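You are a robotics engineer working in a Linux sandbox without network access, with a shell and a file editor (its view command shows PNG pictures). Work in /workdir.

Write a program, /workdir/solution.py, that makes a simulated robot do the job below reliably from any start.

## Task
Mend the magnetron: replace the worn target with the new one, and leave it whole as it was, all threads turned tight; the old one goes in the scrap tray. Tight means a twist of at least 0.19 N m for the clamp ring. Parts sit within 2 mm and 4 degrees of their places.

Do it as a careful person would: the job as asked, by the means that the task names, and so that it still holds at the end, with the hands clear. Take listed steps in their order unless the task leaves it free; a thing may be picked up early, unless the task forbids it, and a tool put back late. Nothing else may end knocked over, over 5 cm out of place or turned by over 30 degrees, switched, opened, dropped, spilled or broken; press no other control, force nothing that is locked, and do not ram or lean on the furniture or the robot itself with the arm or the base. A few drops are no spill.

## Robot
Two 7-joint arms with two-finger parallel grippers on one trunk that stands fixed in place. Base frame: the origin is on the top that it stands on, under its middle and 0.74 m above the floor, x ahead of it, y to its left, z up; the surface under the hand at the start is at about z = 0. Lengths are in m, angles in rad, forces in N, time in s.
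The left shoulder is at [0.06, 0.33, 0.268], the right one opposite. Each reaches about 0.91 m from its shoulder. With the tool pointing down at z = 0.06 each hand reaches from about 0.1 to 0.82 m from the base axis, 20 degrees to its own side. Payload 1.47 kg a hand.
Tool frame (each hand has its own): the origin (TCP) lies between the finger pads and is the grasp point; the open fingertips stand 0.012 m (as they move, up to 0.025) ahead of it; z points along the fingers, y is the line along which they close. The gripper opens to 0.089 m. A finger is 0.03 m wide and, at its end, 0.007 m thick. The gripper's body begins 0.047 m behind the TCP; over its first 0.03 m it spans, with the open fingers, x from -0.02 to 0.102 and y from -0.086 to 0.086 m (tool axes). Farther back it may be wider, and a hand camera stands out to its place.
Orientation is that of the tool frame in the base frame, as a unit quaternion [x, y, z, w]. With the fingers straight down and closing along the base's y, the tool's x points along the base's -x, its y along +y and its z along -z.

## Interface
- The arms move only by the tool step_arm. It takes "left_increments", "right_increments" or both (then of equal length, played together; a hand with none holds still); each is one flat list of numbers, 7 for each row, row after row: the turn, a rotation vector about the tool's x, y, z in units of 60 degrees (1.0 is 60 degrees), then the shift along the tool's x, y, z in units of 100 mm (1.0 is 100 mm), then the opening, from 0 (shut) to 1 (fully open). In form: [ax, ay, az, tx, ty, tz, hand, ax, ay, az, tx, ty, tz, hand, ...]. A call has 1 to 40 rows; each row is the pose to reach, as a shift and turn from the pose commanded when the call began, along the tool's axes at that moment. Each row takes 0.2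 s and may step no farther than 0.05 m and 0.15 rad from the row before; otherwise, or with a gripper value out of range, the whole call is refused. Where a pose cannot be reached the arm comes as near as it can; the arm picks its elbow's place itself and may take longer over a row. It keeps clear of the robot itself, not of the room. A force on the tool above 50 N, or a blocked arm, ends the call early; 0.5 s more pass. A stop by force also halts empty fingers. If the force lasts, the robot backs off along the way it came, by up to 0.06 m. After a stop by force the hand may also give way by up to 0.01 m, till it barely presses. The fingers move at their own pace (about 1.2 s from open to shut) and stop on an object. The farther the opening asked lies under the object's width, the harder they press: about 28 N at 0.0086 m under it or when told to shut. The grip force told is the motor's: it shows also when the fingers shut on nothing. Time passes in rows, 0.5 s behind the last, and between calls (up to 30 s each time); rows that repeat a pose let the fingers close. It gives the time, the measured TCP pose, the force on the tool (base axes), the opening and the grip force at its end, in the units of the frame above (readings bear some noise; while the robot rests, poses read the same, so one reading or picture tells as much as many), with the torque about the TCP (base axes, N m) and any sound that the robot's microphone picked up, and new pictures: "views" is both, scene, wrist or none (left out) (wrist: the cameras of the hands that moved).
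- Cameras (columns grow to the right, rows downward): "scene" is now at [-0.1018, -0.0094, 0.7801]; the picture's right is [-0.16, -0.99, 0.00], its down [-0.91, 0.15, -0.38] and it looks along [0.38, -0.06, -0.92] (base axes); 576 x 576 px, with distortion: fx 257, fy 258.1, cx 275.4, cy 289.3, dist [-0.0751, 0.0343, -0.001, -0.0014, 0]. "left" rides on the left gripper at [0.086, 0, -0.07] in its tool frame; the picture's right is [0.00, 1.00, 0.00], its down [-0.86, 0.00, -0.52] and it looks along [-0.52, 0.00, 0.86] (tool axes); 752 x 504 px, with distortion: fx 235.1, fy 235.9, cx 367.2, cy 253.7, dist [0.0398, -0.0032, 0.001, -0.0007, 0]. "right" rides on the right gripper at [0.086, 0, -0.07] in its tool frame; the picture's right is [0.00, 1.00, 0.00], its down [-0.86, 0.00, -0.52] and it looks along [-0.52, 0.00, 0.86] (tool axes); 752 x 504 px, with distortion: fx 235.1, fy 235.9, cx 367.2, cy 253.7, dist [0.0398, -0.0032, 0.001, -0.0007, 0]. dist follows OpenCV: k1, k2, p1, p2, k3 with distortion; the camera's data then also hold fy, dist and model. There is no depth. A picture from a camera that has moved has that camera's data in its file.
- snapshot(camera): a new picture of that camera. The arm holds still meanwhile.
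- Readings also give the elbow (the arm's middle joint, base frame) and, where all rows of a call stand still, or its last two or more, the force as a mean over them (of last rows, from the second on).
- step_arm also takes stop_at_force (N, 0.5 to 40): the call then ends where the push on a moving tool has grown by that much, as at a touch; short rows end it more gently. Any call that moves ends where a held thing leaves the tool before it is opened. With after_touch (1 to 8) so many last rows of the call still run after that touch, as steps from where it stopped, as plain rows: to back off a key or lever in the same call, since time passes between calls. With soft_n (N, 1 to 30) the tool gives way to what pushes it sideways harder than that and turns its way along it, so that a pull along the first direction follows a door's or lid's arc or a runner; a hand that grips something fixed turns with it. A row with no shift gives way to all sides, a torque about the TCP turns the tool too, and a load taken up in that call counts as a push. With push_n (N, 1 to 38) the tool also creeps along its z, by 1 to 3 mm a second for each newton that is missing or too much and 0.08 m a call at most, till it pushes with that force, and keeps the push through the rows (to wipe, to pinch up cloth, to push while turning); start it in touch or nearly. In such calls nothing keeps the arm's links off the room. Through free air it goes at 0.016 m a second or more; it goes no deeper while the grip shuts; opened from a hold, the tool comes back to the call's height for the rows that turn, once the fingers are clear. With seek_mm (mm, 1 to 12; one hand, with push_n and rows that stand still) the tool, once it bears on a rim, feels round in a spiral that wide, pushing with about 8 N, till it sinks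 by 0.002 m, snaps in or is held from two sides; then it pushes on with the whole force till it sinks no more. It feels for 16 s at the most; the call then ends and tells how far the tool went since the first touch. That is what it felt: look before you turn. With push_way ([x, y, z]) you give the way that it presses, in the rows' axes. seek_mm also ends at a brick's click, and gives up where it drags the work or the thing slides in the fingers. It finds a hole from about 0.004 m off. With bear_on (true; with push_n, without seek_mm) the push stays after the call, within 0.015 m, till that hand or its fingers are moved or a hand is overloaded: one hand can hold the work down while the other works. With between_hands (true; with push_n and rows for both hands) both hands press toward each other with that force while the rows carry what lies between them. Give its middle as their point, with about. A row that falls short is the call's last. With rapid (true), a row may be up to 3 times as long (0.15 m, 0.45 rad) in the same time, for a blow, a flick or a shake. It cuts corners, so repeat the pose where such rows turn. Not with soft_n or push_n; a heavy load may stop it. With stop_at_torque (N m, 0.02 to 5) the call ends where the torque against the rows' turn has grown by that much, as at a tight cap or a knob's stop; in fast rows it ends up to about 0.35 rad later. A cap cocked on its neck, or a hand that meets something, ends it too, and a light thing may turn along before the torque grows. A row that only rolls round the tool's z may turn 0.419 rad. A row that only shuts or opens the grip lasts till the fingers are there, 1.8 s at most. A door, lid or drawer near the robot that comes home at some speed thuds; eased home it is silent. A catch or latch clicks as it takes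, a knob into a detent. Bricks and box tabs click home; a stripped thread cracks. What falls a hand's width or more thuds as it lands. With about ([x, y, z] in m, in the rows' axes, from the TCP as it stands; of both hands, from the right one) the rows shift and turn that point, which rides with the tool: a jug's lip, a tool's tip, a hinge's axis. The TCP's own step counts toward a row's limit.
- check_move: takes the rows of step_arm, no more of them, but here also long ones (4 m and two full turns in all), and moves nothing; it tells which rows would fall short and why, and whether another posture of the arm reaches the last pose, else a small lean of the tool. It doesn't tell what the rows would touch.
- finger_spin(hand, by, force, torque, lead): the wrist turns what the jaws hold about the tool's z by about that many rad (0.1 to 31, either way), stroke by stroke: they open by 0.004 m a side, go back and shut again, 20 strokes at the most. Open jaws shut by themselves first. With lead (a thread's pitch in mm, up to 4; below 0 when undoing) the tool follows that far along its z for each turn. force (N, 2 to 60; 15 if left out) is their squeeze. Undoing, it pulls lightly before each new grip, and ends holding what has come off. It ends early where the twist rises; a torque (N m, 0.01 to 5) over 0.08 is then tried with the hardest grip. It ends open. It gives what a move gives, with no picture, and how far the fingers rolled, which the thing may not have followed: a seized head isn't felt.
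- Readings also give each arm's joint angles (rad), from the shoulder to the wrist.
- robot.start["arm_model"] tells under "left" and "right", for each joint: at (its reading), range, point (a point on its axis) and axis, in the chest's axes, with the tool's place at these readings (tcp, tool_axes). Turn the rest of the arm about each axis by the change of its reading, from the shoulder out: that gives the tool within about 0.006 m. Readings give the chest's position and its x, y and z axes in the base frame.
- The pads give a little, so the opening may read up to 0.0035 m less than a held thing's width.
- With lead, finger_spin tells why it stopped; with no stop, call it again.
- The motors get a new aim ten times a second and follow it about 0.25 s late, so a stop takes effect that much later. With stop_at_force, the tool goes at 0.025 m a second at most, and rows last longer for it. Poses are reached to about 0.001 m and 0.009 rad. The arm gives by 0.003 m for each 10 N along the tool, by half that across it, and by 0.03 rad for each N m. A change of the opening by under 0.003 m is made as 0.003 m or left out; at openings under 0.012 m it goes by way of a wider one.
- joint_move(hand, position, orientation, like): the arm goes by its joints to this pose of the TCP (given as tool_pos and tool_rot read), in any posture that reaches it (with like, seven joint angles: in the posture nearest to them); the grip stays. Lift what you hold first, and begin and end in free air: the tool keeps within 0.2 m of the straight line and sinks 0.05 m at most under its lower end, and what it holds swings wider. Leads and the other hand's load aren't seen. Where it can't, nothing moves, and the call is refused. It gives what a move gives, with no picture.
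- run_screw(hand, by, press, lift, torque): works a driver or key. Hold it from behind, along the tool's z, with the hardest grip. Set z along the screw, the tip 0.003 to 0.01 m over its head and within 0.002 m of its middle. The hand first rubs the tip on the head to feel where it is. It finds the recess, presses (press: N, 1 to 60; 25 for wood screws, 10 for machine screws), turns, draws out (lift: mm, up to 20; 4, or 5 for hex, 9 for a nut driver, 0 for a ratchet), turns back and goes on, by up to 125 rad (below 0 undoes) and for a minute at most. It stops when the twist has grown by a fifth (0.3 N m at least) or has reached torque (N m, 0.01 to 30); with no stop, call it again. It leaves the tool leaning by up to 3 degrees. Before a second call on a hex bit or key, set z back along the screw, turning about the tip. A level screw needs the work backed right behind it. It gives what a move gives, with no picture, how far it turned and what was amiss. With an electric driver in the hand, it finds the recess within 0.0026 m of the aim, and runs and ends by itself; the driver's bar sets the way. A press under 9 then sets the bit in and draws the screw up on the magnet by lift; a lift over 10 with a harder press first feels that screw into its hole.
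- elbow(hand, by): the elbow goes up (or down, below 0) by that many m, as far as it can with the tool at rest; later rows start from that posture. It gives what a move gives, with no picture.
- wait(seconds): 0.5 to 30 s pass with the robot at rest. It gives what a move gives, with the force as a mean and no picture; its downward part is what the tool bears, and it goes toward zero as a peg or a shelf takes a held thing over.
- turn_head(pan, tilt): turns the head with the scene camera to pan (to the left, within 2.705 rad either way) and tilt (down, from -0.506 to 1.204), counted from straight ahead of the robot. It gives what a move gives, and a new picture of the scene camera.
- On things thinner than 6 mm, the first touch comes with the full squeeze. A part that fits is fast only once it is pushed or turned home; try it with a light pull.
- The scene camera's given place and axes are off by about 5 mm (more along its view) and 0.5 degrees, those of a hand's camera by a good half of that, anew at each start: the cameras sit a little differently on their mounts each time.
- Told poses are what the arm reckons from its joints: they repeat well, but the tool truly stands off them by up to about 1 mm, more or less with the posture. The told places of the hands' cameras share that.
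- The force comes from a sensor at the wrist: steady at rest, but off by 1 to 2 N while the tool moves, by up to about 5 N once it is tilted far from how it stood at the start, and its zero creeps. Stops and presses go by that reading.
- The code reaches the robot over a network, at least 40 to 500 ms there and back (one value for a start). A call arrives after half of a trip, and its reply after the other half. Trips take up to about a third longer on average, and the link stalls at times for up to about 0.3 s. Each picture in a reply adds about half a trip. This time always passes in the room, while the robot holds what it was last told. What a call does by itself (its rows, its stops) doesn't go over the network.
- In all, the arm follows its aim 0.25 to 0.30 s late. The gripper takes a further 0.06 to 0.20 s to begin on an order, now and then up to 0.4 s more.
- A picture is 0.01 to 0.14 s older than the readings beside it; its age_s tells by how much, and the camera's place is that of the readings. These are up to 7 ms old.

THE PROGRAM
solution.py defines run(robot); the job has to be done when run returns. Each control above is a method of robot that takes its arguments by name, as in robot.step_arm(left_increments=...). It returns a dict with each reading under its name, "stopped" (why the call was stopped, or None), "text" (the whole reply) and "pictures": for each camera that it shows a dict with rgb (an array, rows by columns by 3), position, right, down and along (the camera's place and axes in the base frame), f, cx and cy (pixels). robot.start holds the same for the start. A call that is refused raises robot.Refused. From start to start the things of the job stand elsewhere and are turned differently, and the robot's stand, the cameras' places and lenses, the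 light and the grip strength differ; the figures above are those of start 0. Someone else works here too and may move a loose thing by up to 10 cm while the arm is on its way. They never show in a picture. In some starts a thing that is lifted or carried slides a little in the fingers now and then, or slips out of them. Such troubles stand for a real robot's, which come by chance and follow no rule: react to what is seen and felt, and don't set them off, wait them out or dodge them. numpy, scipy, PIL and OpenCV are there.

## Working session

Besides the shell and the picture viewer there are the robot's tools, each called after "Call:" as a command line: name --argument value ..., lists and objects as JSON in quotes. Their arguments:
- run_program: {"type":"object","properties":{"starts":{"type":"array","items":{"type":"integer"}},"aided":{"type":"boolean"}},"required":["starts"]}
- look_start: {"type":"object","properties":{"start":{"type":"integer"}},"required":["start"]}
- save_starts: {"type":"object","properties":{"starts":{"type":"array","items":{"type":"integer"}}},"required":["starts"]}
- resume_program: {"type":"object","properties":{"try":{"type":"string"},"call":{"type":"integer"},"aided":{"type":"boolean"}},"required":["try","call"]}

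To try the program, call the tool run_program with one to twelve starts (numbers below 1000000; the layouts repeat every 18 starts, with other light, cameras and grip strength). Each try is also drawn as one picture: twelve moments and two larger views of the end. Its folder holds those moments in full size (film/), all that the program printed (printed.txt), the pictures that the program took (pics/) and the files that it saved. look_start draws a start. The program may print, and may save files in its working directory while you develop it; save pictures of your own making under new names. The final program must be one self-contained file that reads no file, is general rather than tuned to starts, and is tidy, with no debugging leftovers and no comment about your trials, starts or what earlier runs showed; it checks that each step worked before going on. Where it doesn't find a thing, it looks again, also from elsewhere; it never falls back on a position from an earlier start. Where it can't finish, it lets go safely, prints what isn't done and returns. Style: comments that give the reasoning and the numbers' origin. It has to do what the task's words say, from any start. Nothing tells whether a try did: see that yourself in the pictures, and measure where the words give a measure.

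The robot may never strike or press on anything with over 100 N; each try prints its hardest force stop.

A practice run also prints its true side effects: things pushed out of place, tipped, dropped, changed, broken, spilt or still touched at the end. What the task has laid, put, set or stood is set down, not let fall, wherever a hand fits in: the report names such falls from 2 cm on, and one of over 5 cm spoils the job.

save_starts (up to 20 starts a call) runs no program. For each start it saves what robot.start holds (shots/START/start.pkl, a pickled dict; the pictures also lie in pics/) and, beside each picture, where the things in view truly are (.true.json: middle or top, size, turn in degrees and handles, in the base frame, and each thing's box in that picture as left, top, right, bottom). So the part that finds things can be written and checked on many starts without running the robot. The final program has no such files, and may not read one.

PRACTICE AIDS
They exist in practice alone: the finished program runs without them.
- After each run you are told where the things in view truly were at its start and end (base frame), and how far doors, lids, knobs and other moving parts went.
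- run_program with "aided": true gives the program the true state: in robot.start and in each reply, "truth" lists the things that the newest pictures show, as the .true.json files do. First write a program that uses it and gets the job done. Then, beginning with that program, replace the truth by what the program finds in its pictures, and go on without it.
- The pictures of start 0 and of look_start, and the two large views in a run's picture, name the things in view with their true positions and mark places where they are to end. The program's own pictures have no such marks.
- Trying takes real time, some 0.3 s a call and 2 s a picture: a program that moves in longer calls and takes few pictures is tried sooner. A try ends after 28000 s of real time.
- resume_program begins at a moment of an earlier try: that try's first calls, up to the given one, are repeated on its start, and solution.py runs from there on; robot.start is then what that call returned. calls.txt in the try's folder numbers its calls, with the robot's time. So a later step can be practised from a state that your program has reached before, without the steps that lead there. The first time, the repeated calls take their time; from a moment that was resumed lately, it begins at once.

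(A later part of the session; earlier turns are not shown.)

```bash
cd /workdir; sed -n 1,420p solution.py
```

```text
"""Replaces the worn sputter target of a magnetron.

The leaflet on the bench gives the build: a target lies in the cathode's pocket, a clamp ring is
screwed over it, and a ground shield is pushed on till it clicks. So the shield is pulled off, the
ring unscrewed, the targets swapped, and all is put back in reverse.

The arm farther from the magnetron does the fine work, as it has room to turn its wrist there. The
other arm stays turned away and comes out only for places that the first can't reach. The next step
is always chosen from the state of the parts, so one that slips or is moved is searched for, set
upright on the bench and used again.

Lengths are in m, angles in rad, forces in N, all in the base frame.
"""
from collections import Counter, namedtuple
from contextlib import suppress
from dataclasses import dataclass, field, replace
from functools import lru_cache
from itertools import islice

import cv2
import numpy as np
from scipy.optimize import least_squares
from scipy.spatial.transform import Rotation

UP = np.array([0.0, 0.0, 1.0])
COPPER, BRASS = (7, 39), (31, 62)   # hues in degrees; the tray's red lies at 0
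Frame = namedtuple("Frame", "place axes")


class Trouble(Exception):
    """A step didn't work."""


class Short(Trouble):
    """The arm came as near to a pose as it could."""


class Lost(Trouble):
    """The part is not in the fingers, or not where it was thought to be."""

    def __init__(self, part, how):
        super().__init__("the %s %s" % (part.name, how))
        self.part = part


@dataclass(eq=False)
class Part:
    """One of the four round parts."""
    name: str
    radius: float
    hole: float       # radius of the opening in its top; 0 for a disc
    bore: float       # radius of the opening in its underside
    height: float
    tips: float       # how far above its underside the fingertips end when they grip it
    seat: float       # height of its centre on the magnetron
    hues: tuple       # of its top
    sure: float       # score that the part beats in a close view, and other things don't
    grey: bool = False          # all but its top is bare steel
    mounted: bool = True        # it is on the magnetron's axis
    home: bool = False          # it is as the job has to leave it
    lost: bool = False          # it has to be searched for
    astray: bool = False        # it has to be set upright on the bench
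    place: np.ndarray = None    # its centre
    axis: np.ndarray = None     # the way its top faces
    misses: list = field(default_factory=list)   # places from which it has gone missing

    def stature(self, axis):
        """Height of its centre over the ground that it rests on with that axis."""
        return self.radius * np.hypot(*axis[:2]) + self.height / 2 * abs(axis[2])

    def floor(self):
        """Height of its lowest point."""
        return self.place[2] - self.stature(self.axis)

    def top(self):
        """Height of its highest point."""
        return self.place[2] + self.stature(self.axis)


def make_parts():
    """Sizes and colours as measured on the parts; radii are taken inside of the bevels, where edges show.

    The pocket is 2 mm deep, so the fingertips stay 3 mm above a target's underside.
    """
    return (Part("shield", 0.029, 0.019, 0.0268, 0.050, 0.020, 0.110, COPPER, 0.5, grey=True, home=True),
            Part("clamp ring", 0.0239, 0.0175, 0.0218, 0.018, 0.003, 0.121, BRASS, 0.3, home=True),
            Part("worn target", 0.0187, 0.0, 0.0, 0.010, 0.003, 0.123, COPPER, 0.47),
            Part("new target", 0.0187, 0.0, 0.0, 0.010, 0.003, 0.123, COPPER, 0.47, mounted=False))


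def unit(vectors):
    return vectors / np.linalg.norm(vectors, axis=-1, keepdims=True)


def turn(vector):
    return cv2.Rodrigues(np.asarray(vector, float))[0]


def heading(angle):
    return np.array([np.cos(angle), np.sin(angle), 0.0])


def bearing(vector):
    return np.arctan2(vector[1], vector[0])


def apart(a, b):
    """Distance as seen from above."""
    return np.linalg.norm(np.asarray(a)[..., :2] - np.asarray(b)[..., :2], axis=-1)


def level(point, z):
    return np.array([point[0], point[1], z])


def squared(axis):
    """The nearest axis of a part that stands on an end or lies on its side."""
    return unit(level(axis, 0.0)) if abs(axis[2]) < 0.7 else np.sign(axis[2]) * UP


def circle(count):
    angles = np.linspace(0, 2 * np.pi, count, endpoint=False)
    return np.c_[np.cos(angles), np.sin(angles), np.zeros(count)]


def spokes(axis, count):
    """Directions all round an axis. They start from a skew line, which no axis follows exactly."""
    first = unit(np.cross([0.6, 0.64, 0.48], axis))
    return circle(count) @ [first, np.cross(axis, first), axis]


def square(half, step):
    """A level grid of offsets, as rows by columns by 3."""
    ticks = np.arange(-round(half / step), round(half / step) + 1) * step
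    x, y = np.meshgrid(ticks, ticks, indexing="ij")
    return np.stack([x, y, 0 * x], -1)


# ---------------------------------------------------------------- seeing

def told_camera(picture):
    return Frame(np.array(picture["position"], float),
                 np.array([picture["right"], picture["down"], picture["along"]], float).T)


class View:
    """One picture with its camera: maps between pixels and the base frame."""

    def __init__(self, picture, camera=None, before=None):
        self.place, self.axes = camera or told_camera(picture)
        self.lens = np.array([[picture["f"], 0, picture["cx"]],
                              [0, picture.get("fy", picture["f"]), picture["cy"]], [0, 0, 1.0]])
        self.dist = np.array(picture.get("dist", np.zeros(5)), float)
        # Bench, wall and floor are all grey, so the median colour is the camera's cast.
        rgb = cv2.GaussianBlur(np.asarray(picture["rgb"], np.float32) / 255, (0, 0), 0.7)
        lit = rgb[(rgb.min(2) > 0.2) & (rgb.max(2) < 0.95) & (rgb.min(2) > 0.7 * rgb.max(2))]
        if len(lit):
            rgb = rgb / np.median(lit / lit[:, 1:2], axis=0).astype(np.float32)
        self.lab = cv2.cvtColor(np.clip(rgb, 0, 1), cv2.COLOR_RGB2Lab)
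        self.hue, self.colour, value = cv2.split(cv2.cvtColor(rgb, cv2.COLOR_RGB2HSV))
        # Edges as doubled angles, so that steps of either sign add up. Their length nears 1 where
        # they stand out of the picture's grain.
        dx, dy = (cv2.Sobel(self.lab, -1, *order, scale=1 / 8) for order in ((1, 0), (0, 1)))
        slopes = np.dstack([term.sum(2) for term in (dx * dx - dy * dy, 2 * dx * dy, dx * dx + dy * dy)])
        slopes = cv2.GaussianBlur(slopes, (0, 0), 1.0)
        self.edges = slopes[..., :2] / (slopes[..., 2:] + 2 + 3 * np.median(slopes[..., 2]))
        # Brightness is counted against the bench, the commonest grey in front of the robot.
        patch = square(0.2, 0.01) * [0.6, 2.0, 0] + [0.24, 0.0, 0.0]
        seen = self.sample(np.dstack([value, self.colour]), patch).reshape(-1, 2)
        greys = seen[(seen[:, 1] < 0.15) & (seen[:, 0] > 0.15), 0]
        self.light = value / (np.percentile(greys, 40) if len(greys) > 30 else np.median(value))
        # Masks: bare steel; bare bench, shaded or lit; what differs from an earlier view from the
        # same place, or else from bare bench.
        self.steel = np.float32(self.colour < 0.3)
        self.bench = np.float32((self.colour < 0.2) & (self.light > 0.45) & (self.light < 1.35))
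        self.changed = np.float32(np.abs(self.light - before.light) > 0.2) if before else 1 - self.bench

    def pixels(self, points):
        """Pixels of base-frame points; what lies behind the lens falls far off the picture."""
        local = (np.asarray(points) - self.place) @ self.axes
        depth = np.maximum(local[..., 2], 1e-3)
        x, y = np.clip(local[..., 0] / depth, -2, 2), np.clip(local[..., 1] / depth, -2, 2)
        k1, k2, p1, p2, k3 = self.dist
        r2 = x * x + y * y
        gain = 1 + r2 * (k1 + r2 * (k2 + r2 * k3))
        u = x * gain + 2 * p1 * x * y + p2 * (r2 + 2 * x * x)
        v = y * gain + p1 * (r2 + 2 * y * y) + 2 * p2 * x * y
        uv = np.stack([u, v], -1) * self.lens.diagonal()[:2] + self.lens[:2, 2]
        return np.where(local[..., 2:] > 1e-3, uv, -1e4)

    def along(self, point, z):
        """Where the line of sight through a point meets the level z."""
        ray = point - self.place
        return self.place + ray * (z - self.place[2]) / min(ray[2], -1e-3)

    def sample(self, image, points):
        """Values of an image of this view at base-frame points; NaN outside of it."""
        uv = self.pixels(points)
        flat = uv.reshape(-1, 2).astype(np.float32)
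        grid = np.resize(flat, (-(-len(flat) // 1024), 1024, 2))
        values = cv2.remap(image, grid, None, cv2.INTER_LINEAR, borderValue=(np.nan,) * 4)
        return values.reshape((-1,) + image.shape[2:])[:len(flat)].reshape(uv.shape[:-1] + image.shape[2:])

    def share(self, mask, points):
        """How much of each set of points a mask covers."""
        return np.nan_to_num(self.sample(mask, points)).mean(-1)

    @lru_cache(8)
    def tint(self, part):
        """Mask of the pixels in the colour of the part's top. Mirroring a lamp, it pales and reddens."""
        lowest = part.hues[0] - np.interp(self.light, [1.4, 1.8], [0, 30])
        return np.float32(((self.hue - lowest) % 360 <= part.hues[1] - lowest)
                          & (self.colour > np.interp(self.light, [0.7, 1.5], [0.22, 0.05])))

    def grain(self, points):
        """The width of a pixel at those points."""
        return np.linalg.norm(points - self.place, axis=-1) / self.lens[0, 0]


def best_box(view, image, middle, reach, z, angles, kernel):
    """Slides and turns a kernel (cells of 4 mm) over the picture, flattened onto the level z."""
    best = (-np.inf, None, None)
    for angle in angles:
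        cells = level(middle, z) + square(reach, 0.004) @ turn(angle * UP).T
        flat = np.nan_to_num(view.sample(image, cells))
        score = cv2.filter2D(flat, -1, kernel, borderType=cv2.BORDER_CONSTANT)
        at = np.unravel_index(np.argmax(score), score.shape)
        if score[at] > best[0]:
            best = (float(score[at]), level(cells[at], 0.0), angle)
    return best


def see_tray(view, near, reach):
    """Score, middle and heading of the red 100 x 130 mm tray. What hides it counts as neither."""
    red = ((view.hue > 335) | (view.hue < 9)) & (view.colour > 0.45)
    return best_box(view, np.float32(red) - view.bench, near, reach + 0.08, 0.016,
                    np.radians(np.arange(-90, 90, 10)), np.full((25, 33), 1 / (25 * 33), np.float32))


def see_leaflet(view):
    """Score, middle and heading of the leaflet's foot: 420 mm of white with bench before it.

    Bench beside its ends tells it from the foot of the wall.
    """
    kernel = np.zeros((13, 125), np.float32)
    kernel[7:10, 10:-10] = 1 / (3 * 105)
    kernel[:5, 10:-10] = -1 / (5 * 105)
    kernel[5:9, :7] = kernel[5:9, -7:] = -0.5 / (4 * 14)
    white = np.float32((view.light > 1.35) & (view.colour < 0.3))
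    return best_box(view, white - view.bench, [0.3, 0.0], 0.64, 0.0,
                    np.radians(np.arange(-44, 45, 2)), kernel / 2.5)


Fit = namedtuple("Fit", "score place axis")   # a score of 1 is a perfect fit


def stances(part, count, propped=False):
    """The ways in which a part's axis can point: on an end, on its side, or propped up in between."""
    tilts = [(0.35, 6), (0.75, 12), (1.15, 16)] if propped else []
    ends = [UP] + [UP * np.cos(tilt) + way * np.sin(tilt) for tilt, ways in tilts for way in circle(ways)]
    if not part.hole:
        return ends + list(circle(count)[:count // 2])
    return ends + [-axis for axis in ends] + list(circle(count))


def outline(part, axis, eye, count, whole=True):
    """The part's visible edges, or just those of its near end, as points and tangents.

    The eye and the points count from its centre.
    """
    ways, facing = spokes(axis, count), axis @ eye
    front = axis * np.sign(facing) * part.height / 2
    mouth, throat = (part.hole, part.bore) if facing > 0 else (part.bore, part.hole)
    side = ways @ eye > part.radius
    face = np.full(count, abs(facing) > part.height / 2 + 0.08 * np.linalg.norm(eye))
    rims = [(front + part.radius * ways, side | face), (front + mouth * ways, face & (mouth > 0))]
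    if whole:
        # The far end shows along the outside, and its opening through the near one.
        far = -front + throat * ways
        crossing = far + (eye - far) * part.height / (abs(facing) + part.height / 2)
        through = np.linalg.norm(crossing - front, axis=1) < mouth - 0.002
        rims += [(-front + part.radius * ways, side), (far, through & face)]
    points = [rim[seen] for rim, seen in rims]
    tangents = [np.cross(axis, ways[seen]) for _, seen in rims]
    flat = eye - axis * facing
    lines = int(count * part.height * np.linalg.norm(flat) / (2 * np.pi * part.radius * np.linalg.norm(eye)))
    if whole and lines and side.any():
        # The two straight edges lie where the line of sight grazes the side.
        k = part.radius / np.linalg.norm(flat)
        for sign in (-1, 1):
            way = k * unit(flat) + sign * np.sqrt(1 - k * k) * np.cross(axis, unit(flat))
            points.append(np.outer((2 * np.arange(lines) + 1) / lines - 1, front) + part.radius * way)
            tangents.append(np.tile(axis, (lines, 1)))
    return np.vstack(points), np.vstack(tangents)


def colour_share(view, part, axis, places):
    """How much of the part's visible end and side has the right colour, at each of some near places.

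    The end counts double, as the side is often in shade.
    """
    eye, ways = unit(view.place - places.mean(0)), spokes(axis, 16)
    top = axis @ eye > 0
    mouth = (part.hole if top else part.bore) or 0.3 * part.radius
    end = axis * np.sign(axis @ eye) * part.height / 2 + ways * (mouth + part.radius) / 2
    body = view.steel if part.grey else view.tint(part)
    right = [view.sample(view.tint(part) if top else body, places[:, None] + end),
             view.sample(body, places[:, None] + ways * part.radius)]
    areas = np.r_[np.full(16, (part.radius ** 2 - mouth ** 2) * abs(axis @ eye)),
                  np.maximum(ways @ eye, 0) * part.height * part.radius]
    return np.nan_to_num(np.hstack(right)) @ areas / areas.sum()


def match(view, part, near, reach, axes, floors):
    """Slides the part over the picture, resting on each floor with each axis. Best matches first.

    The score is how well its outline lies along edges, times its share of the right colour.
    """
    def best_place(axis, floor):
        middle = view.along(near, floor + part.stature(axis))
        places = middle + square(reach, max(1.5 * view.grain(middle), reach / 12)).reshape(-1, 3)
        points, tangents = outline(part, axis, view.place - middle, 32)
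        u, v = unit(view.pixels(middle + points + 1e-4 * tangents) - view.pixels(middle + points) + 1e-9).T
        edges = np.nan_to_num(view.sample(view.edges, places[:, None] + points))
        scores = (edges * np.c_[v * v - u * u, -2 * u * v]).sum(2).mean(1)
        scores *= colour_share(view, part, axis, places)
        return Fit(float(scores.max()), places[np.argmax(scores)], axis)

    # No part lies level with the camera.
    floors = np.unique(np.minimum(floors, view.place[2] - 0.025 - part.radius))
    found = [max((best_place(axis, floor) for floor in floors), key=lambda fit: fit.score) for axis in axes]
    return sorted(found, key=lambda fit: -fit.score)


def candidates(view, part, tiles, axes):
    """The best match on each 40 mm tile that shows a sign of the part: its colour, or else a change."""
    def weighed(fit):
        # The robot is grey, too, but unlike the shield it doesn't have bench all round it.
        around = fit.place + 0.048 * spokes(unit(view.place - fit.place), 32)
        alone = view.share(view.bench, around) if part.grey and fit.place[2] < 0.05 else 1.0
        covered = view.share(signs, fit.place + square(part.radius, 0.002).reshape(-1, 3))
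        return fit._replace(score=fit.score * alone * min(4 * covered, 1))

    signs = np.maximum(view.tint(part), view.changed * part.grey)
    middles = tiles + UP * part.height / 2
    shown = view.share(signs, middles[:, None] + square(0.036, 0.003).reshape(-1, 3)) > 0.04
    return [weighed(match(view, part, middle, 0.02, axes, [middle[2] - part.height / 2])[0])
            for middle in middles[shown]]


def right_end(view, part, place, axis):
    """How well the end in view agrees: a ring's top is one flat face, its underside a thin rim."""
    facing = axis @ unit(view.place - place)
    if not part.hole or abs(facing) < 0.5:
        return 1.0
    end, ways = place + np.sign(facing) * axis * part.height / 2, spokes(axis, 32)
    across = [view.sample(view.lab, end + ways * radius)
              for radius in np.linspace(part.hole + 0.0022, part.bore + 0.0008, 4)]
    # Across the face the colour changes by about 5 Lab units, across the rim by 30.
    flat = np.linalg.norm(np.ptp(np.nan_to_num(across), axis=0), axis=1) < 14
    return np.mean(flat == (facing > 0))


def refine(view, part, start, whole=True):
    """Fits the part to the edges within ever fewer pixels of its outline. Its size gives the distance."""
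    _, place, axis = start
    for window in (4.0, 3.0, 2.5, 2.0, 1.5):
        points, tangents = outline(part, axis, view.place - place, 72, whole)
        across = unit(np.cross(tangents, view.place - place - points))
        grain = view.grain(place + points)[:, None]
        offsets = np.arange(-window, window + 0.01, 0.25)
        probes = place + points[:, None] + (across * grain)[:, None] * offsets[:, None]
        profile = view.sample(view.lab, probes)
        edge = np.linalg.norm(np.nan_to_num(profile[:, 4:] - profile[:, :-4]), axis=-1)
        before, peak, after = edge[:, :-2], edge[:, 1:-1], edge[:, 2:]
        shifts = offsets[3:-3] + 0.125 * (before - after) / np.minimum(before - 2 * peak + after, -1e-6)
        crest = (peak > 1.5) & (peak >= before) & (peak >= after)
        worth = crest * np.sqrt(peak) / (1 + (shifts / window) ** 2)
        shifts, good = shifts[np.arange(len(points)), np.argmax(worth, axis=1)], crest.any(1)
        moves = np.c_[across, np.cross(points, across)] / grain

        def residuals(x):
            # Edges scatter by 0.4 pixels. Weak pulls to the start steady what they leave open.
            return np.r_[(moves @ x - shifts)[good] / 0.4, (place + x[:3] - start.place) / 0.02, x[3:] / 0.1]

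        x = least_squares(residuals, np.zeros(6), loss="cauchy", x_scale=0.01).x
        place, axis = place + x[:3], turn(x[3:]) @ axis
    score = np.mean(good & (np.abs(moves @ x - shifts) < 0.8))
    return Fit(float(score * colour_share(view, part, axis, place[None])[0]), place, axis)


def identify(view, part, axes, floors):
    """The best fit within 20 mm of the part's place, out of those axes and floors.

    A propped disc can look like a flat one, so square stances and the expected one are favoured.
    """
    def belief(fit):
        tilt = np.linalg.norm(np.cross(fit.axis, squared(fit.axis)))
        favour = (1 - 0.4 * tilt) * (1.1 if fit.axis @ part.axis > 0.9 else 1.0)
        return fit.score * right_end(view, part, fit.place, fit.axis) * favour

    rough = match(view, part, part.place, 0.02, axes, floors)[:6]
    return max((refine(view, part, fit) for fit in rough), key=belief)


# ---------------------------------------------------------------- moving
# A pose is [x, y, z, yaw, lean]: the TCP, the side on which the hand camera stands, and how far
# the fingers are swung away from that side. Poses are blended number by number.

OPEN = 0.0887     # the widest opening
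ROOMY = 0.018     # the fingers open by this much more than a part's width to go round it
TRAVEL = 0.19     # TCP height at which a held shield clears the cathode by 20 mm
HOVER = 0.06      # the hand looks at a spot from this far above its pose there
SLIDE = 0.008     # a part may slide down in the fingers by this much
CAMERA = np.array([0.086, 0.0, -0.07])            # its place in the tool frame
READY = [0.0, -0.5, 0.0, 1.9, 0.0, 1.74, 0.0]     # hand high before its shoulder, wrist mid-range
FOLDING = [-1.1, -0.3, 0.0, 1.9, 0.0, 1.54, 0.0]
FOLDED = [-2.18, 0.2, 0.0, 1.5, 0.0, 1.44, 0.0]   # turned out and back, clear of the other arm

# How a part sits in the tool frame, its width between the pads, and the lean for setting it down.
```

```bash
cd /workdir; sed -n 420,830p solution.py
```

```text
# How a part sits in the tool frame, its width between the pads, and the lean for setting it down.
Hold = namedtuple("Hold", "part place axis width lean")


def tool_axes(yaw, lean):
    return np.array([heading(yaw), heading(yaw - np.pi / 2), -UP]).T @ turn([0.0, -lean, 0.0])


def raised(pose, by):
    return pose + [0, 0, by, 0, 0]


def pose_for(place, yaw, lean, point):
    """The pose that brings a point of the tool frame to that place."""
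    return np.r_[place - tool_axes(yaw, lean) @ point, yaw, lean]


def blend(poses, step):
    """Rows from the first pose through the others, within the limit of 0.15 rad a row."""
    rows = []
    for a, b in zip(poses, poses[1:]):
        count = max(np.linalg.norm((b - a)[:3]) / step, np.linalg.norm((b - a)[3:]) / 0.13, 1)
        rows += list(np.linspace(a, b, int(np.ceil(count)) + 1)[1:])
    return rows


def fingertips(opening):
    """How far the fingertips stand ahead of the TCP, as felt on the bench: they swing as they shut."""
    return np.interp(opening, [0, 0.02, 0.038, 0.049, 0.058, 0.07, OPEN],
                     [0.0252, 0.0258, 0.025, 0.0235, 0.0221, 0.0195, 0.013])


def hold_on(part, axis=UP, yaw=0.0, lean=0.0, after=0.0, shift=0.0):
    """A good hold on a part with that axis, for a hand that leans differently after picking it up.

    The pads' middle, 12 mm up from their tips, lies on the part's axis, or a shift beside it. The
    ends of a lying part are open, so they are pinched 8 mm under its top instead.
    Leaning fingers dip a corner, 15 mm from their middle. Whenever the part stands on an end,
    that corner stays 1.5 mm above the ground.
    """
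    axes = tool_axes(yaw, lean)
    by_ends = abs(axis @ axes[:, 1]) > 0.7
    width, drop = (part.height, part.radius - 0.008) if by_ends else (2 * part.radius, 0.0)
    place = (fingertips(width) - 0.012) * UP + axes.T @ (shift * heading(yaw) - drop * UP)
    if axis[2] or after != lean:
        standing = lean if axis[2] else after
        tips = max(part.tips, 0.0015 + 0.015 * abs(np.sin(standing)))
        place -= tool_axes(0.0, standing).T @ UP * (tips + 0.012 * np.cos(standing) - part.height / 2)
    return Hold(part, place, axes.T @ axis, width, after)


@lru_cache(16)
def hand_shape(opening):
    """Points on the underside of the hand, in the tool frame.

    Seen from below it is a T: the fingers' links stand out along y, the camera along x.
    """
    tip = fingertips(opening)
    finger = [(0.0, tip), (0.007, tip), (0.015, 0.0), (0.03, -0.02), (0.042, -0.047)]
    points = [(x, side * (opening / 2 + out), z)
              for x in (-0.015, 0.0, 0.015) for side in (-1, 1) for out, z in finger]
    points += [(x, y, -0.047) for x in (-0.02, 0.02) for y in np.linspace(-0.05, 0.05, 5)]
    points += [(x, y, z) for x, z in ((0.045, -0.047), (0.075, -0.047), (0.102, -0.047), (0.115, -0.085))
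               for y in (-0.025, 0.0, 0.025)]
    body = [circle(10) * [0.04, 0.055, 0] - 0.077 * UP]
    return np.vstack([points] + body + [0.055 * circle(10) - back * UP for back in (0.12, 0.17, 0.22, 0.27)])


def hand_points(pose, opening, hold=None):
    """Points of the hand at a pose, and of the rims of what it holds."""
    axes = tool_axes(*pose[3:])
    points = [hand_shape(opening) @ axes.T]
    if hold:
        rim = hold.place + hold.part.radius * spokes(hold.axis, 8)
        points += [(rim + end * hold.axis * hold.part.height) @ axes.T - SLIDE * UP for end in (-0.5, 0.5)]
    return pose[:3] + np.vstack(points)


class Arm:
    """One arm. Rows count from the commanded pose, which is not told, so it is kept as the aim."""

    def __init__(self, robot, side):
        self.robot, self.side = robot, side
        self.model = robot.start["arm_model"][side]
        self.chest = Frame(np.array(robot.start["chest position"]), np.array(robot.start["chest axes"]).T)
        self.base = level(self.chest.place + self.chest.axes @ self.model["point"][0], 0.0)
        self.hold = None    # of the part in the fingers
        self.clicks = 0     # that were heard while this arm moved
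        self.pose = np.zeros(5)
        self.read(robot.start)
        self.take_aim()
        self.jaws = min(self.opening, OPEN)
        self.camera_axes = self.tool.axes.T @ told_camera(robot.start["pictures"][side]).axes
        self.bias = None    # how far off the camera sees things, in the tool frame

    def read(self, reply):
        self.tool = Frame(np.array(reply[self.side + "_tool_pos"]),
                          Rotation.from_quat(reply[self.side + "_tool_rot"]).as_matrix())
        self.force = np.array(reply[self.side + "_force"])
        self.twist = reply[self.side + "_torque"][2]
        self.opening = reply[self.side + "_opening"]
        self.joints = np.array(reply[self.side + "_joint angles"])
        self.text, self.pictures = reply["text"], reply.get("pictures")
        self.clicks += "heard: snap" in self.text

    def take_aim(self):
        """Takes the measured pose for the commanded one."""
        axes, self.aim = self.tool.axes, self.tool
        yaw = np.unwrap([self.pose[3], np.arctan2(axes[0, 1], -axes[1, 1])])[1]
        self.pose = np.r_[self.tool.place, yaw, -np.arcsin(axes[2, 0])]

    def command(self, pose):
        self.pose, self.aim = pose, Frame(pose[:3], tool_axes(*pose[3:]))

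    def increments(self, poses):
        """The poses as the robot's rows. Where a stop has rolled the tool aside, extra rows undo that."""
        poses = np.array([self.pose, *poses])
        turns = Rotation.from_matrix([self.aim.axes.T @ tool_axes(*pose[3:]) for pose in poses]).as_rotvec()
        shifts = (poses[:, :3] - self.aim.place) @ self.aim.axes
        rows = np.c_[turns / np.radians(60), shifts / 0.1]
        extra = int(np.ceil((np.linalg.norm(turns[0]) - 0.015) / 0.14))
        rows = np.vstack([np.linspace(0.0, rows[0], extra + 1)[1:], rows[1:]])
        return {self.side + "_increments": np.c_[rows, np.full(len(rows), self.jaws / OPEN)].ravel().tolist()}

    def reaches(self, poses):
        try:
            text = self.robot.check_move(**self.increments(poses))["text"]
        except self.robot.Refused:
            return False
        return "every row is in reach" in text

    def yaws(self, place, first=0.0, step=15):
        """Yaws in steps of so many degrees within the wrist's 3 rad to either side, for work at a place."""
        yaws = first + np.radians(np.arange(-450, 451, step))
        return yaws[np.abs(yaws - bearing(place - self.base)) < 3.0]

    def spans(self, pose):
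        """Whether a pose is worth a check for reach.

        The wrist, 0.22 m up the tool, gets 0.74 m from the base. The folded elbow keeps it 0.178 m
        away with the tool at the bench, and 0.14 m at the magnetron's height.
        """
        wrist = pose[:3] - 0.22 * tool_axes(*pose[3:])[:, 2]
        return np.interp(wrist[2], [0.255, 0.355], [0.178, 0.14]) < apart(wrist, self.base) < 0.74

    def strain(self, pose):
        """A small cost for a wrist far from mid-range, and a large one near its ends."""
        outward = bearing(pose[:3] - self.base)
        return 0.1 * abs(pose[3] - 0.6 * outward) + 3 * max(abs(pose[3] - outward) - 2.4, 0)

    def facing(self, place):
        """The READY posture, turned towards a place by the first joint, which counts inwards."""
        inward = -np.sign(self.base[1]) * bearing(place - self.base)
        return [float(np.clip(inward, FOLDING[0], 1.4)), *READY[1:]]

    def move(self, *poses, step=0.04, still=0, **options):
        """Goes through the poses and stays for some rows; tells whether it was stopped."""
        rows = blend([self.pose, *poses], step) + [poses[-1]] * still
        while rows:
            # A call takes 40 rows with the extra ones, and a rotation vector tells less than half a turn.
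            count = sum(np.linalg.norm((row - self.pose)[3:]) < 3.0 for row in rows[:35])
            before, some, rows = self.pose, rows[:count], rows[count:]
            reply = self.robot.step_arm(**self.increments(some), **options)
            self.read(reply)
            stopped = reply["stopped"] or ""
            self.command(some[-1])
            if "row's line" in stopped:
                line = np.array(blend([before, *some], 0.0002))
                self.command(line[np.argmin(np.linalg.norm(line[:, :3] - self.tool.place, axis=1))])
            elif stopped or "push_n" in options or "out of reach" in self.text:
                self.take_aim()
            # The pads give by up to 3.5 mm, so a narrower opening means that the part has gone.
            if self.hold and ("held thing" in stopped or self.opening < self.hold.width - 0.005):
                part = self.hold.part
                part.place, self.hold = self.load(), None
                raise Lost(part, "slipped out of the fingers")
            if "out of reach" in self.text:
                raise Short("the %s arm falls short" % self.side)
            if "held thing" in stopped:
                # Fingertips that have pressed on something count as having held it.
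                return self.move(poses[-1], step=step, **options)
            if stopped:
                return True
        return False

    def travel(self, *poses, **options):
        """A move through free air, which also shows how well the aim is known.

        The tool stops about 0.4 mm off at random, so small misses are believed only in part.
        """
        stopped = self.move(*poses, **options)
        miss = self.tool.place - poses[-1][:3]
        if stopped or np.linalg.norm(miss) > 0.01:
            self.take_aim()
            raise Trouble("the %s arm didn't get to its place" % self.side)
        tilt = Rotation.from_matrix(self.tool.axes @ self.aim.axes.T).as_rotvec()
        self.aim = Frame(self.aim.place + miss * (0.3 if np.linalg.norm(miss) < 0.0015 else 0.8),
                         turn(0.3 * tilt) @ self.aim.axes)
        return np.linalg.norm(miss)

    def settle(self, pose):
        """Travels to the pose, and again while it misses that by over a millimetre."""
        for _ in range(3):
            if self.travel(pose) < 0.001:
                break

    def touch(self, depth, push=2.0):
        """Sinks by that depth at the most, till it bears with that push; tells whether it does.

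        A stop by force leaves the tool barely touching. The arm gives 1 mm for about 2.3 N, so
        steps of 0.7 mm build the push up gently.
        """
        free, lowest = self.force[2], raised(self.pose, -depth)
        for _ in range(4):
            if self.pose[2] > lowest[2]:
                self.move(lowest, step=0.001, stop_at_force=3)
                for _ in range(6):
                    if self.force[2] - free > push:
                        return True
                    self.move(raised(self.pose, -0.0007), still=1)
        return False

    def ease(self):
        """Gives way to a sideways push, at the arm's 3 N a millimetre."""
        for _ in range(3):
            if np.hypot(*self.force[:2]) > 3:
                self.move(self.pose + np.r_[self.force[:2] / 3000, 0, 0, 0], still=1)
                self.take_aim()

    def spread(self, opening):
        self.jaws, self.hold = min(opening, OPEN), None
        self.move(self.pose, still=1)

    def grip(self, hold):
        self.jaws = 0.0
        self.move(self.pose, still=2)
        if abs(self.opening - hold.width) > 0.004:
            raise Lost(hold.part, "is not between the fingers")
        self.hold = hold

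    def load(self):
        """Where the centre of the held part is."""
        return self.tool.place + self.tool.axes @ self.hold.place

    def look(self):
        """A picture from the hand, placed by the tool's reading, as that is what the arm steers by."""
        self.move(self.pose, views="wrist")
        place = self.tool.place + self.tool.axes @ (CAMERA if self.bias is None else CAMERA - self.bias)
        return View(self.pictures[self.side], Frame(place, self.tool.axes @ self.camera_axes))

    def swing(self, joints):
        """Goes by the joints to a posture; the arm model gives the tool's pose there."""
        turned, shift = np.eye(3), np.zeros(3)
        for angle, at, point, axis in zip(joints, *(self.model[key] for key in ("at", "point", "axis"))):
            pivot, step = turned @ point + shift, turn(turned @ axis * (angle - at))
            turned, shift = step @ turned, step @ (shift - pivot) + pivot
        place = self.chest.place + self.chest.axes @ (turned @ self.model["tcp"] + shift)
        axes = self.chest.axes @ turned @ np.transpose(self.model["tool_axes"])
        reply = self.robot.joint_move(hand=self.side, position=place.tolist(), like=joints,
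                                      orientation=Rotation.from_matrix(axes).as_quat().tolist())
        self.read(reply)
        self.pose = np.zeros(5)
        self.take_aim()
        if np.linalg.norm(self.tool.place - place) > 0.02:
            raise Trouble("the %s arm didn't get to its posture" % self.side)
        self.aim = Frame(place, axes)

    def straighten(self):
        """Swings to the READY posture from near its pose.

        A wrist that has turned over can't come back in one go, as the tool has to swing wide for
        that. It does so in steps, out at the side where there is room.
        """
        try:
            self.swing(READY)
        except self.robot.Refused:
            aside = np.r_[max(self.joints[0] + FOLDING[0], -3.0), self.joints[1:]]
            for joints in np.linspace(aside, FOLDING, 6).tolist() + [READY]:
                self.swing(joints)


# ---------------------------------------------------------------- the bench

class Room:
    """What stands on the bench, as a height over each point."""

    def __init__(self, parts):
        self.parts = parts
        self.cathode = None   # its axis, at the height that the main arm's readings give the bench
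        self.rest = None      # middle of the new target's rest
        self.leaflet = None   # frame at the middle of its foot
        self.tray = None      # frame at the middle of its floor
        self.blocked = []     # spots where a part met something unforeseen

    def seat(self, part):
        return self.cathode + part.seat * UP

    def crowns(self, place):
        """Whether a part with that centre is on top of the magnetron."""
        return apart(place, self.cathode) < 0.03 and place[2] > 0.095

    def ground(self, place):
        """Height of the bench, or of the tray's floor."""
        return self.cathode[2] + self.tray.place[2] * self.in_tray(place)

    def in_tray(self, place, margin=0.0):
        """Whether a place lies that far inside of the tray's 94 x 124 mm floor."""
        local = np.abs((place - self.tray.place) @ self.tray.axes)
        return (local[..., 0] < 0.047 - margin) & (local[..., 1] < 0.062 - margin)

    def backdrop(self, points, margin):
        """Height of the leaflet, which rises 265 mm over 150 mm, and of the wall with its pipes."""
        local = (points - self.leaflet.place) @ self.leaflet.axes
        wedge = np.clip(1.75 * (local[..., 0] + margin), 0, 0.275) * (np.abs(local[..., 1]) < 0.21 + margin)
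        return np.where(points[..., 0] + margin > 0.56, 1.0, wedge)

    def tiles(self, z):
        """Points 40 mm apart on a level, over the bench as far as the arms reach."""
        tiles = square(0.88, 0.04).reshape(-1, 3)
        tiles = tiles[(tiles[:, 0] > -0.1) & (self.backdrop(tiles, -0.02) == 0)]
        return tiles + z * UP

    def top(self, points, margin, without=None):
        """Height of whatever stands within the margin of each point, with some room above it."""
        # The magnetron's column, flange, water fittings and foot; the rest's plate and post.
        posts = [(self.cathode, radius, height) for radius, height in
                 ((0.022, 0.124), (0.027, 0.095), (0.056, 0.062), (0.075, 0.04), (0.097, 0.014))]
        posts += [(self.rest, 0.055, 0.008), (self.rest, 0.013, 0.02)]
        posts += [(spot, 0.03, 0.058) for spot in self.blocked]
        posts += [(part.place, part.radius + part.height / 4 * np.hypot(*part.axis[:2]),
                   part.top() + 0.008) for part in self.parts if part.name != without]
        rim = self.in_tray(points, -margin - 0.003) & ~self.in_tray(points, margin)
        heights = [height * (apart(points, middle) < radius + margin) for middle, radius, height in posts]
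        return np.max(heights + [0.028 * rim, self.backdrop(points, margin)], axis=0)

    def sunk(self, hands, margin, without=None):
        """For each set of points, how far it must rise to keep that margin from everything."""
        hands = np.asarray(hands)
        return (self.top(hands, margin, without) - hands[..., 2]).max(-1)

    def hidden(self, place, pose, without):
        """The share of the hand camera's line of sight to a place that runs through other things."""
        line = np.linspace(place, pose[:3] + tool_axes(*pose[3:]) @ CAMERA, 12)
        return np.mean(self.top(line, 0.012, without) > line[:, 2])

    def way(self, start, goal, bow, opening, hold):
        """Waypoints on the lowest arch over what stands between, so that nothing can fall far.

        Its middle bows out to x = bow, which takes it round the mast and the arms' bases.
        """
        middle = np.maximum((start + goal) / 2, [bow, *[-np.inf] * 4])
        half = blend([start, middle], 0.01)
        poses = np.array([start, *half, *blend([middle, goal], 0.01)])
        hands = [hand_points(pose, opening, hold) for pose in poses]
        need = poses[:, 2] + np.maximum(self.sunk(hands, 0.012, hold and hold.part.name), 0)
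        corners = [0]
        while corners[-1] < len(poses) - 1:
            slopes = (need[corners[-1] + 1:] - need[corners[-1]]) / np.arange(1, len(poses) - corners[-1])
            corners.append(corners[-1] + 1 + np.flatnonzero(slopes > slopes.max() - 1e-6)[-1])
        poses[:, 2] = np.interp(np.arange(len(poses)), corners, need[corners])
        # The arm rounds corners, so a rise at the start gets a row to end in.
        rise = [poses[0]] * 2 if poses[0, 2] > start[2] else []
        return rise + list(poses[sorted({*corners[1:], len(half)})]) + [goal] * int(poses[-1, 2] > goal[2])

    def free_spots(self, part, arms, near):
        """Spots on the bare bench for a part, roomy ones near the given place first.

        They lie between the arms' bases, as the bench may end just beyond these. Each of the arms
        works upright at ease 0.26 to 0.62 m from its base, and can lean as well beyond 0.34 m.
        """
        spots = (square(0.3, 0.02) + [0.3, 0.0, 0.0]).reshape(-1, 3)
        spots = spots[(spots[:, 0] > 0.21) & (spots[:, 0] < 0.41)]
        radii = np.array([apart(spots, arm.base) for arm in arms])
        margins = part.radius + np.array([0.015, 0.03, 0.045, 0.06, 0.075])
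        space = np.sum([self.top(spots, margin, part.name) == 0 for margin in margins], axis=0)
        good = (space > 0) & (radii.min(0) > 0.26) & (radii.max(0) < 0.62)
        costs = apart(spots, near) - 0.08 * space + 2 * np.maximum(0.34 - radii.min(0), 0)
        chosen = []
        for spot in spots[good][np.argsort(costs[good])]:
            if len(chosen) < 4 and all(apart(spot, other) > 0.05 for other in chosen):
                chosen.append(spot)
        return chosen


# ---------------------------------------------------------------- the job

POST = 0.018      # height of the post on which the new target lies
PITCH = 0.0012    # the ring's thread: 3 turns raise it by 3.5 mm
TIGHT = 0.29      # N m: half as much again as asked, and less than the ring comes with
# Leans at picking up and at setting down. Leaning gets the camera past what is in its way. Changing
# the lean tips a part over by a quarter turn; at either end the hand just clears the bench.
LEANS = [(lean, lean) for lean in (0.0, -0.25, 0.25, -0.5, 0.5, -0.8)]
TURNS = [(np.pi / 6, -np.pi / 3), (-np.pi / 3, np.pi / 6)]

Option = namedtuple("Option", "cost arm pose hold")


def distinct(options):
    """The five cheapest options that differ from each other in yaw or place."""
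    chosen = []
    for option in sorted(options, key=lambda option: option.cost):
        pose = option.pose
        if all(abs(pose[3] - other.pose[3]) > 0.5 or apart(pose, other.pose) > 0.04 for other in chosen):
            chosen.append(option)
    return chosen[:5]


class Job:
    def __init__(self, robot):
        self.robot = robot
        self.shield, self.ring, self.worn, self.new = self.parts = make_parts()
```

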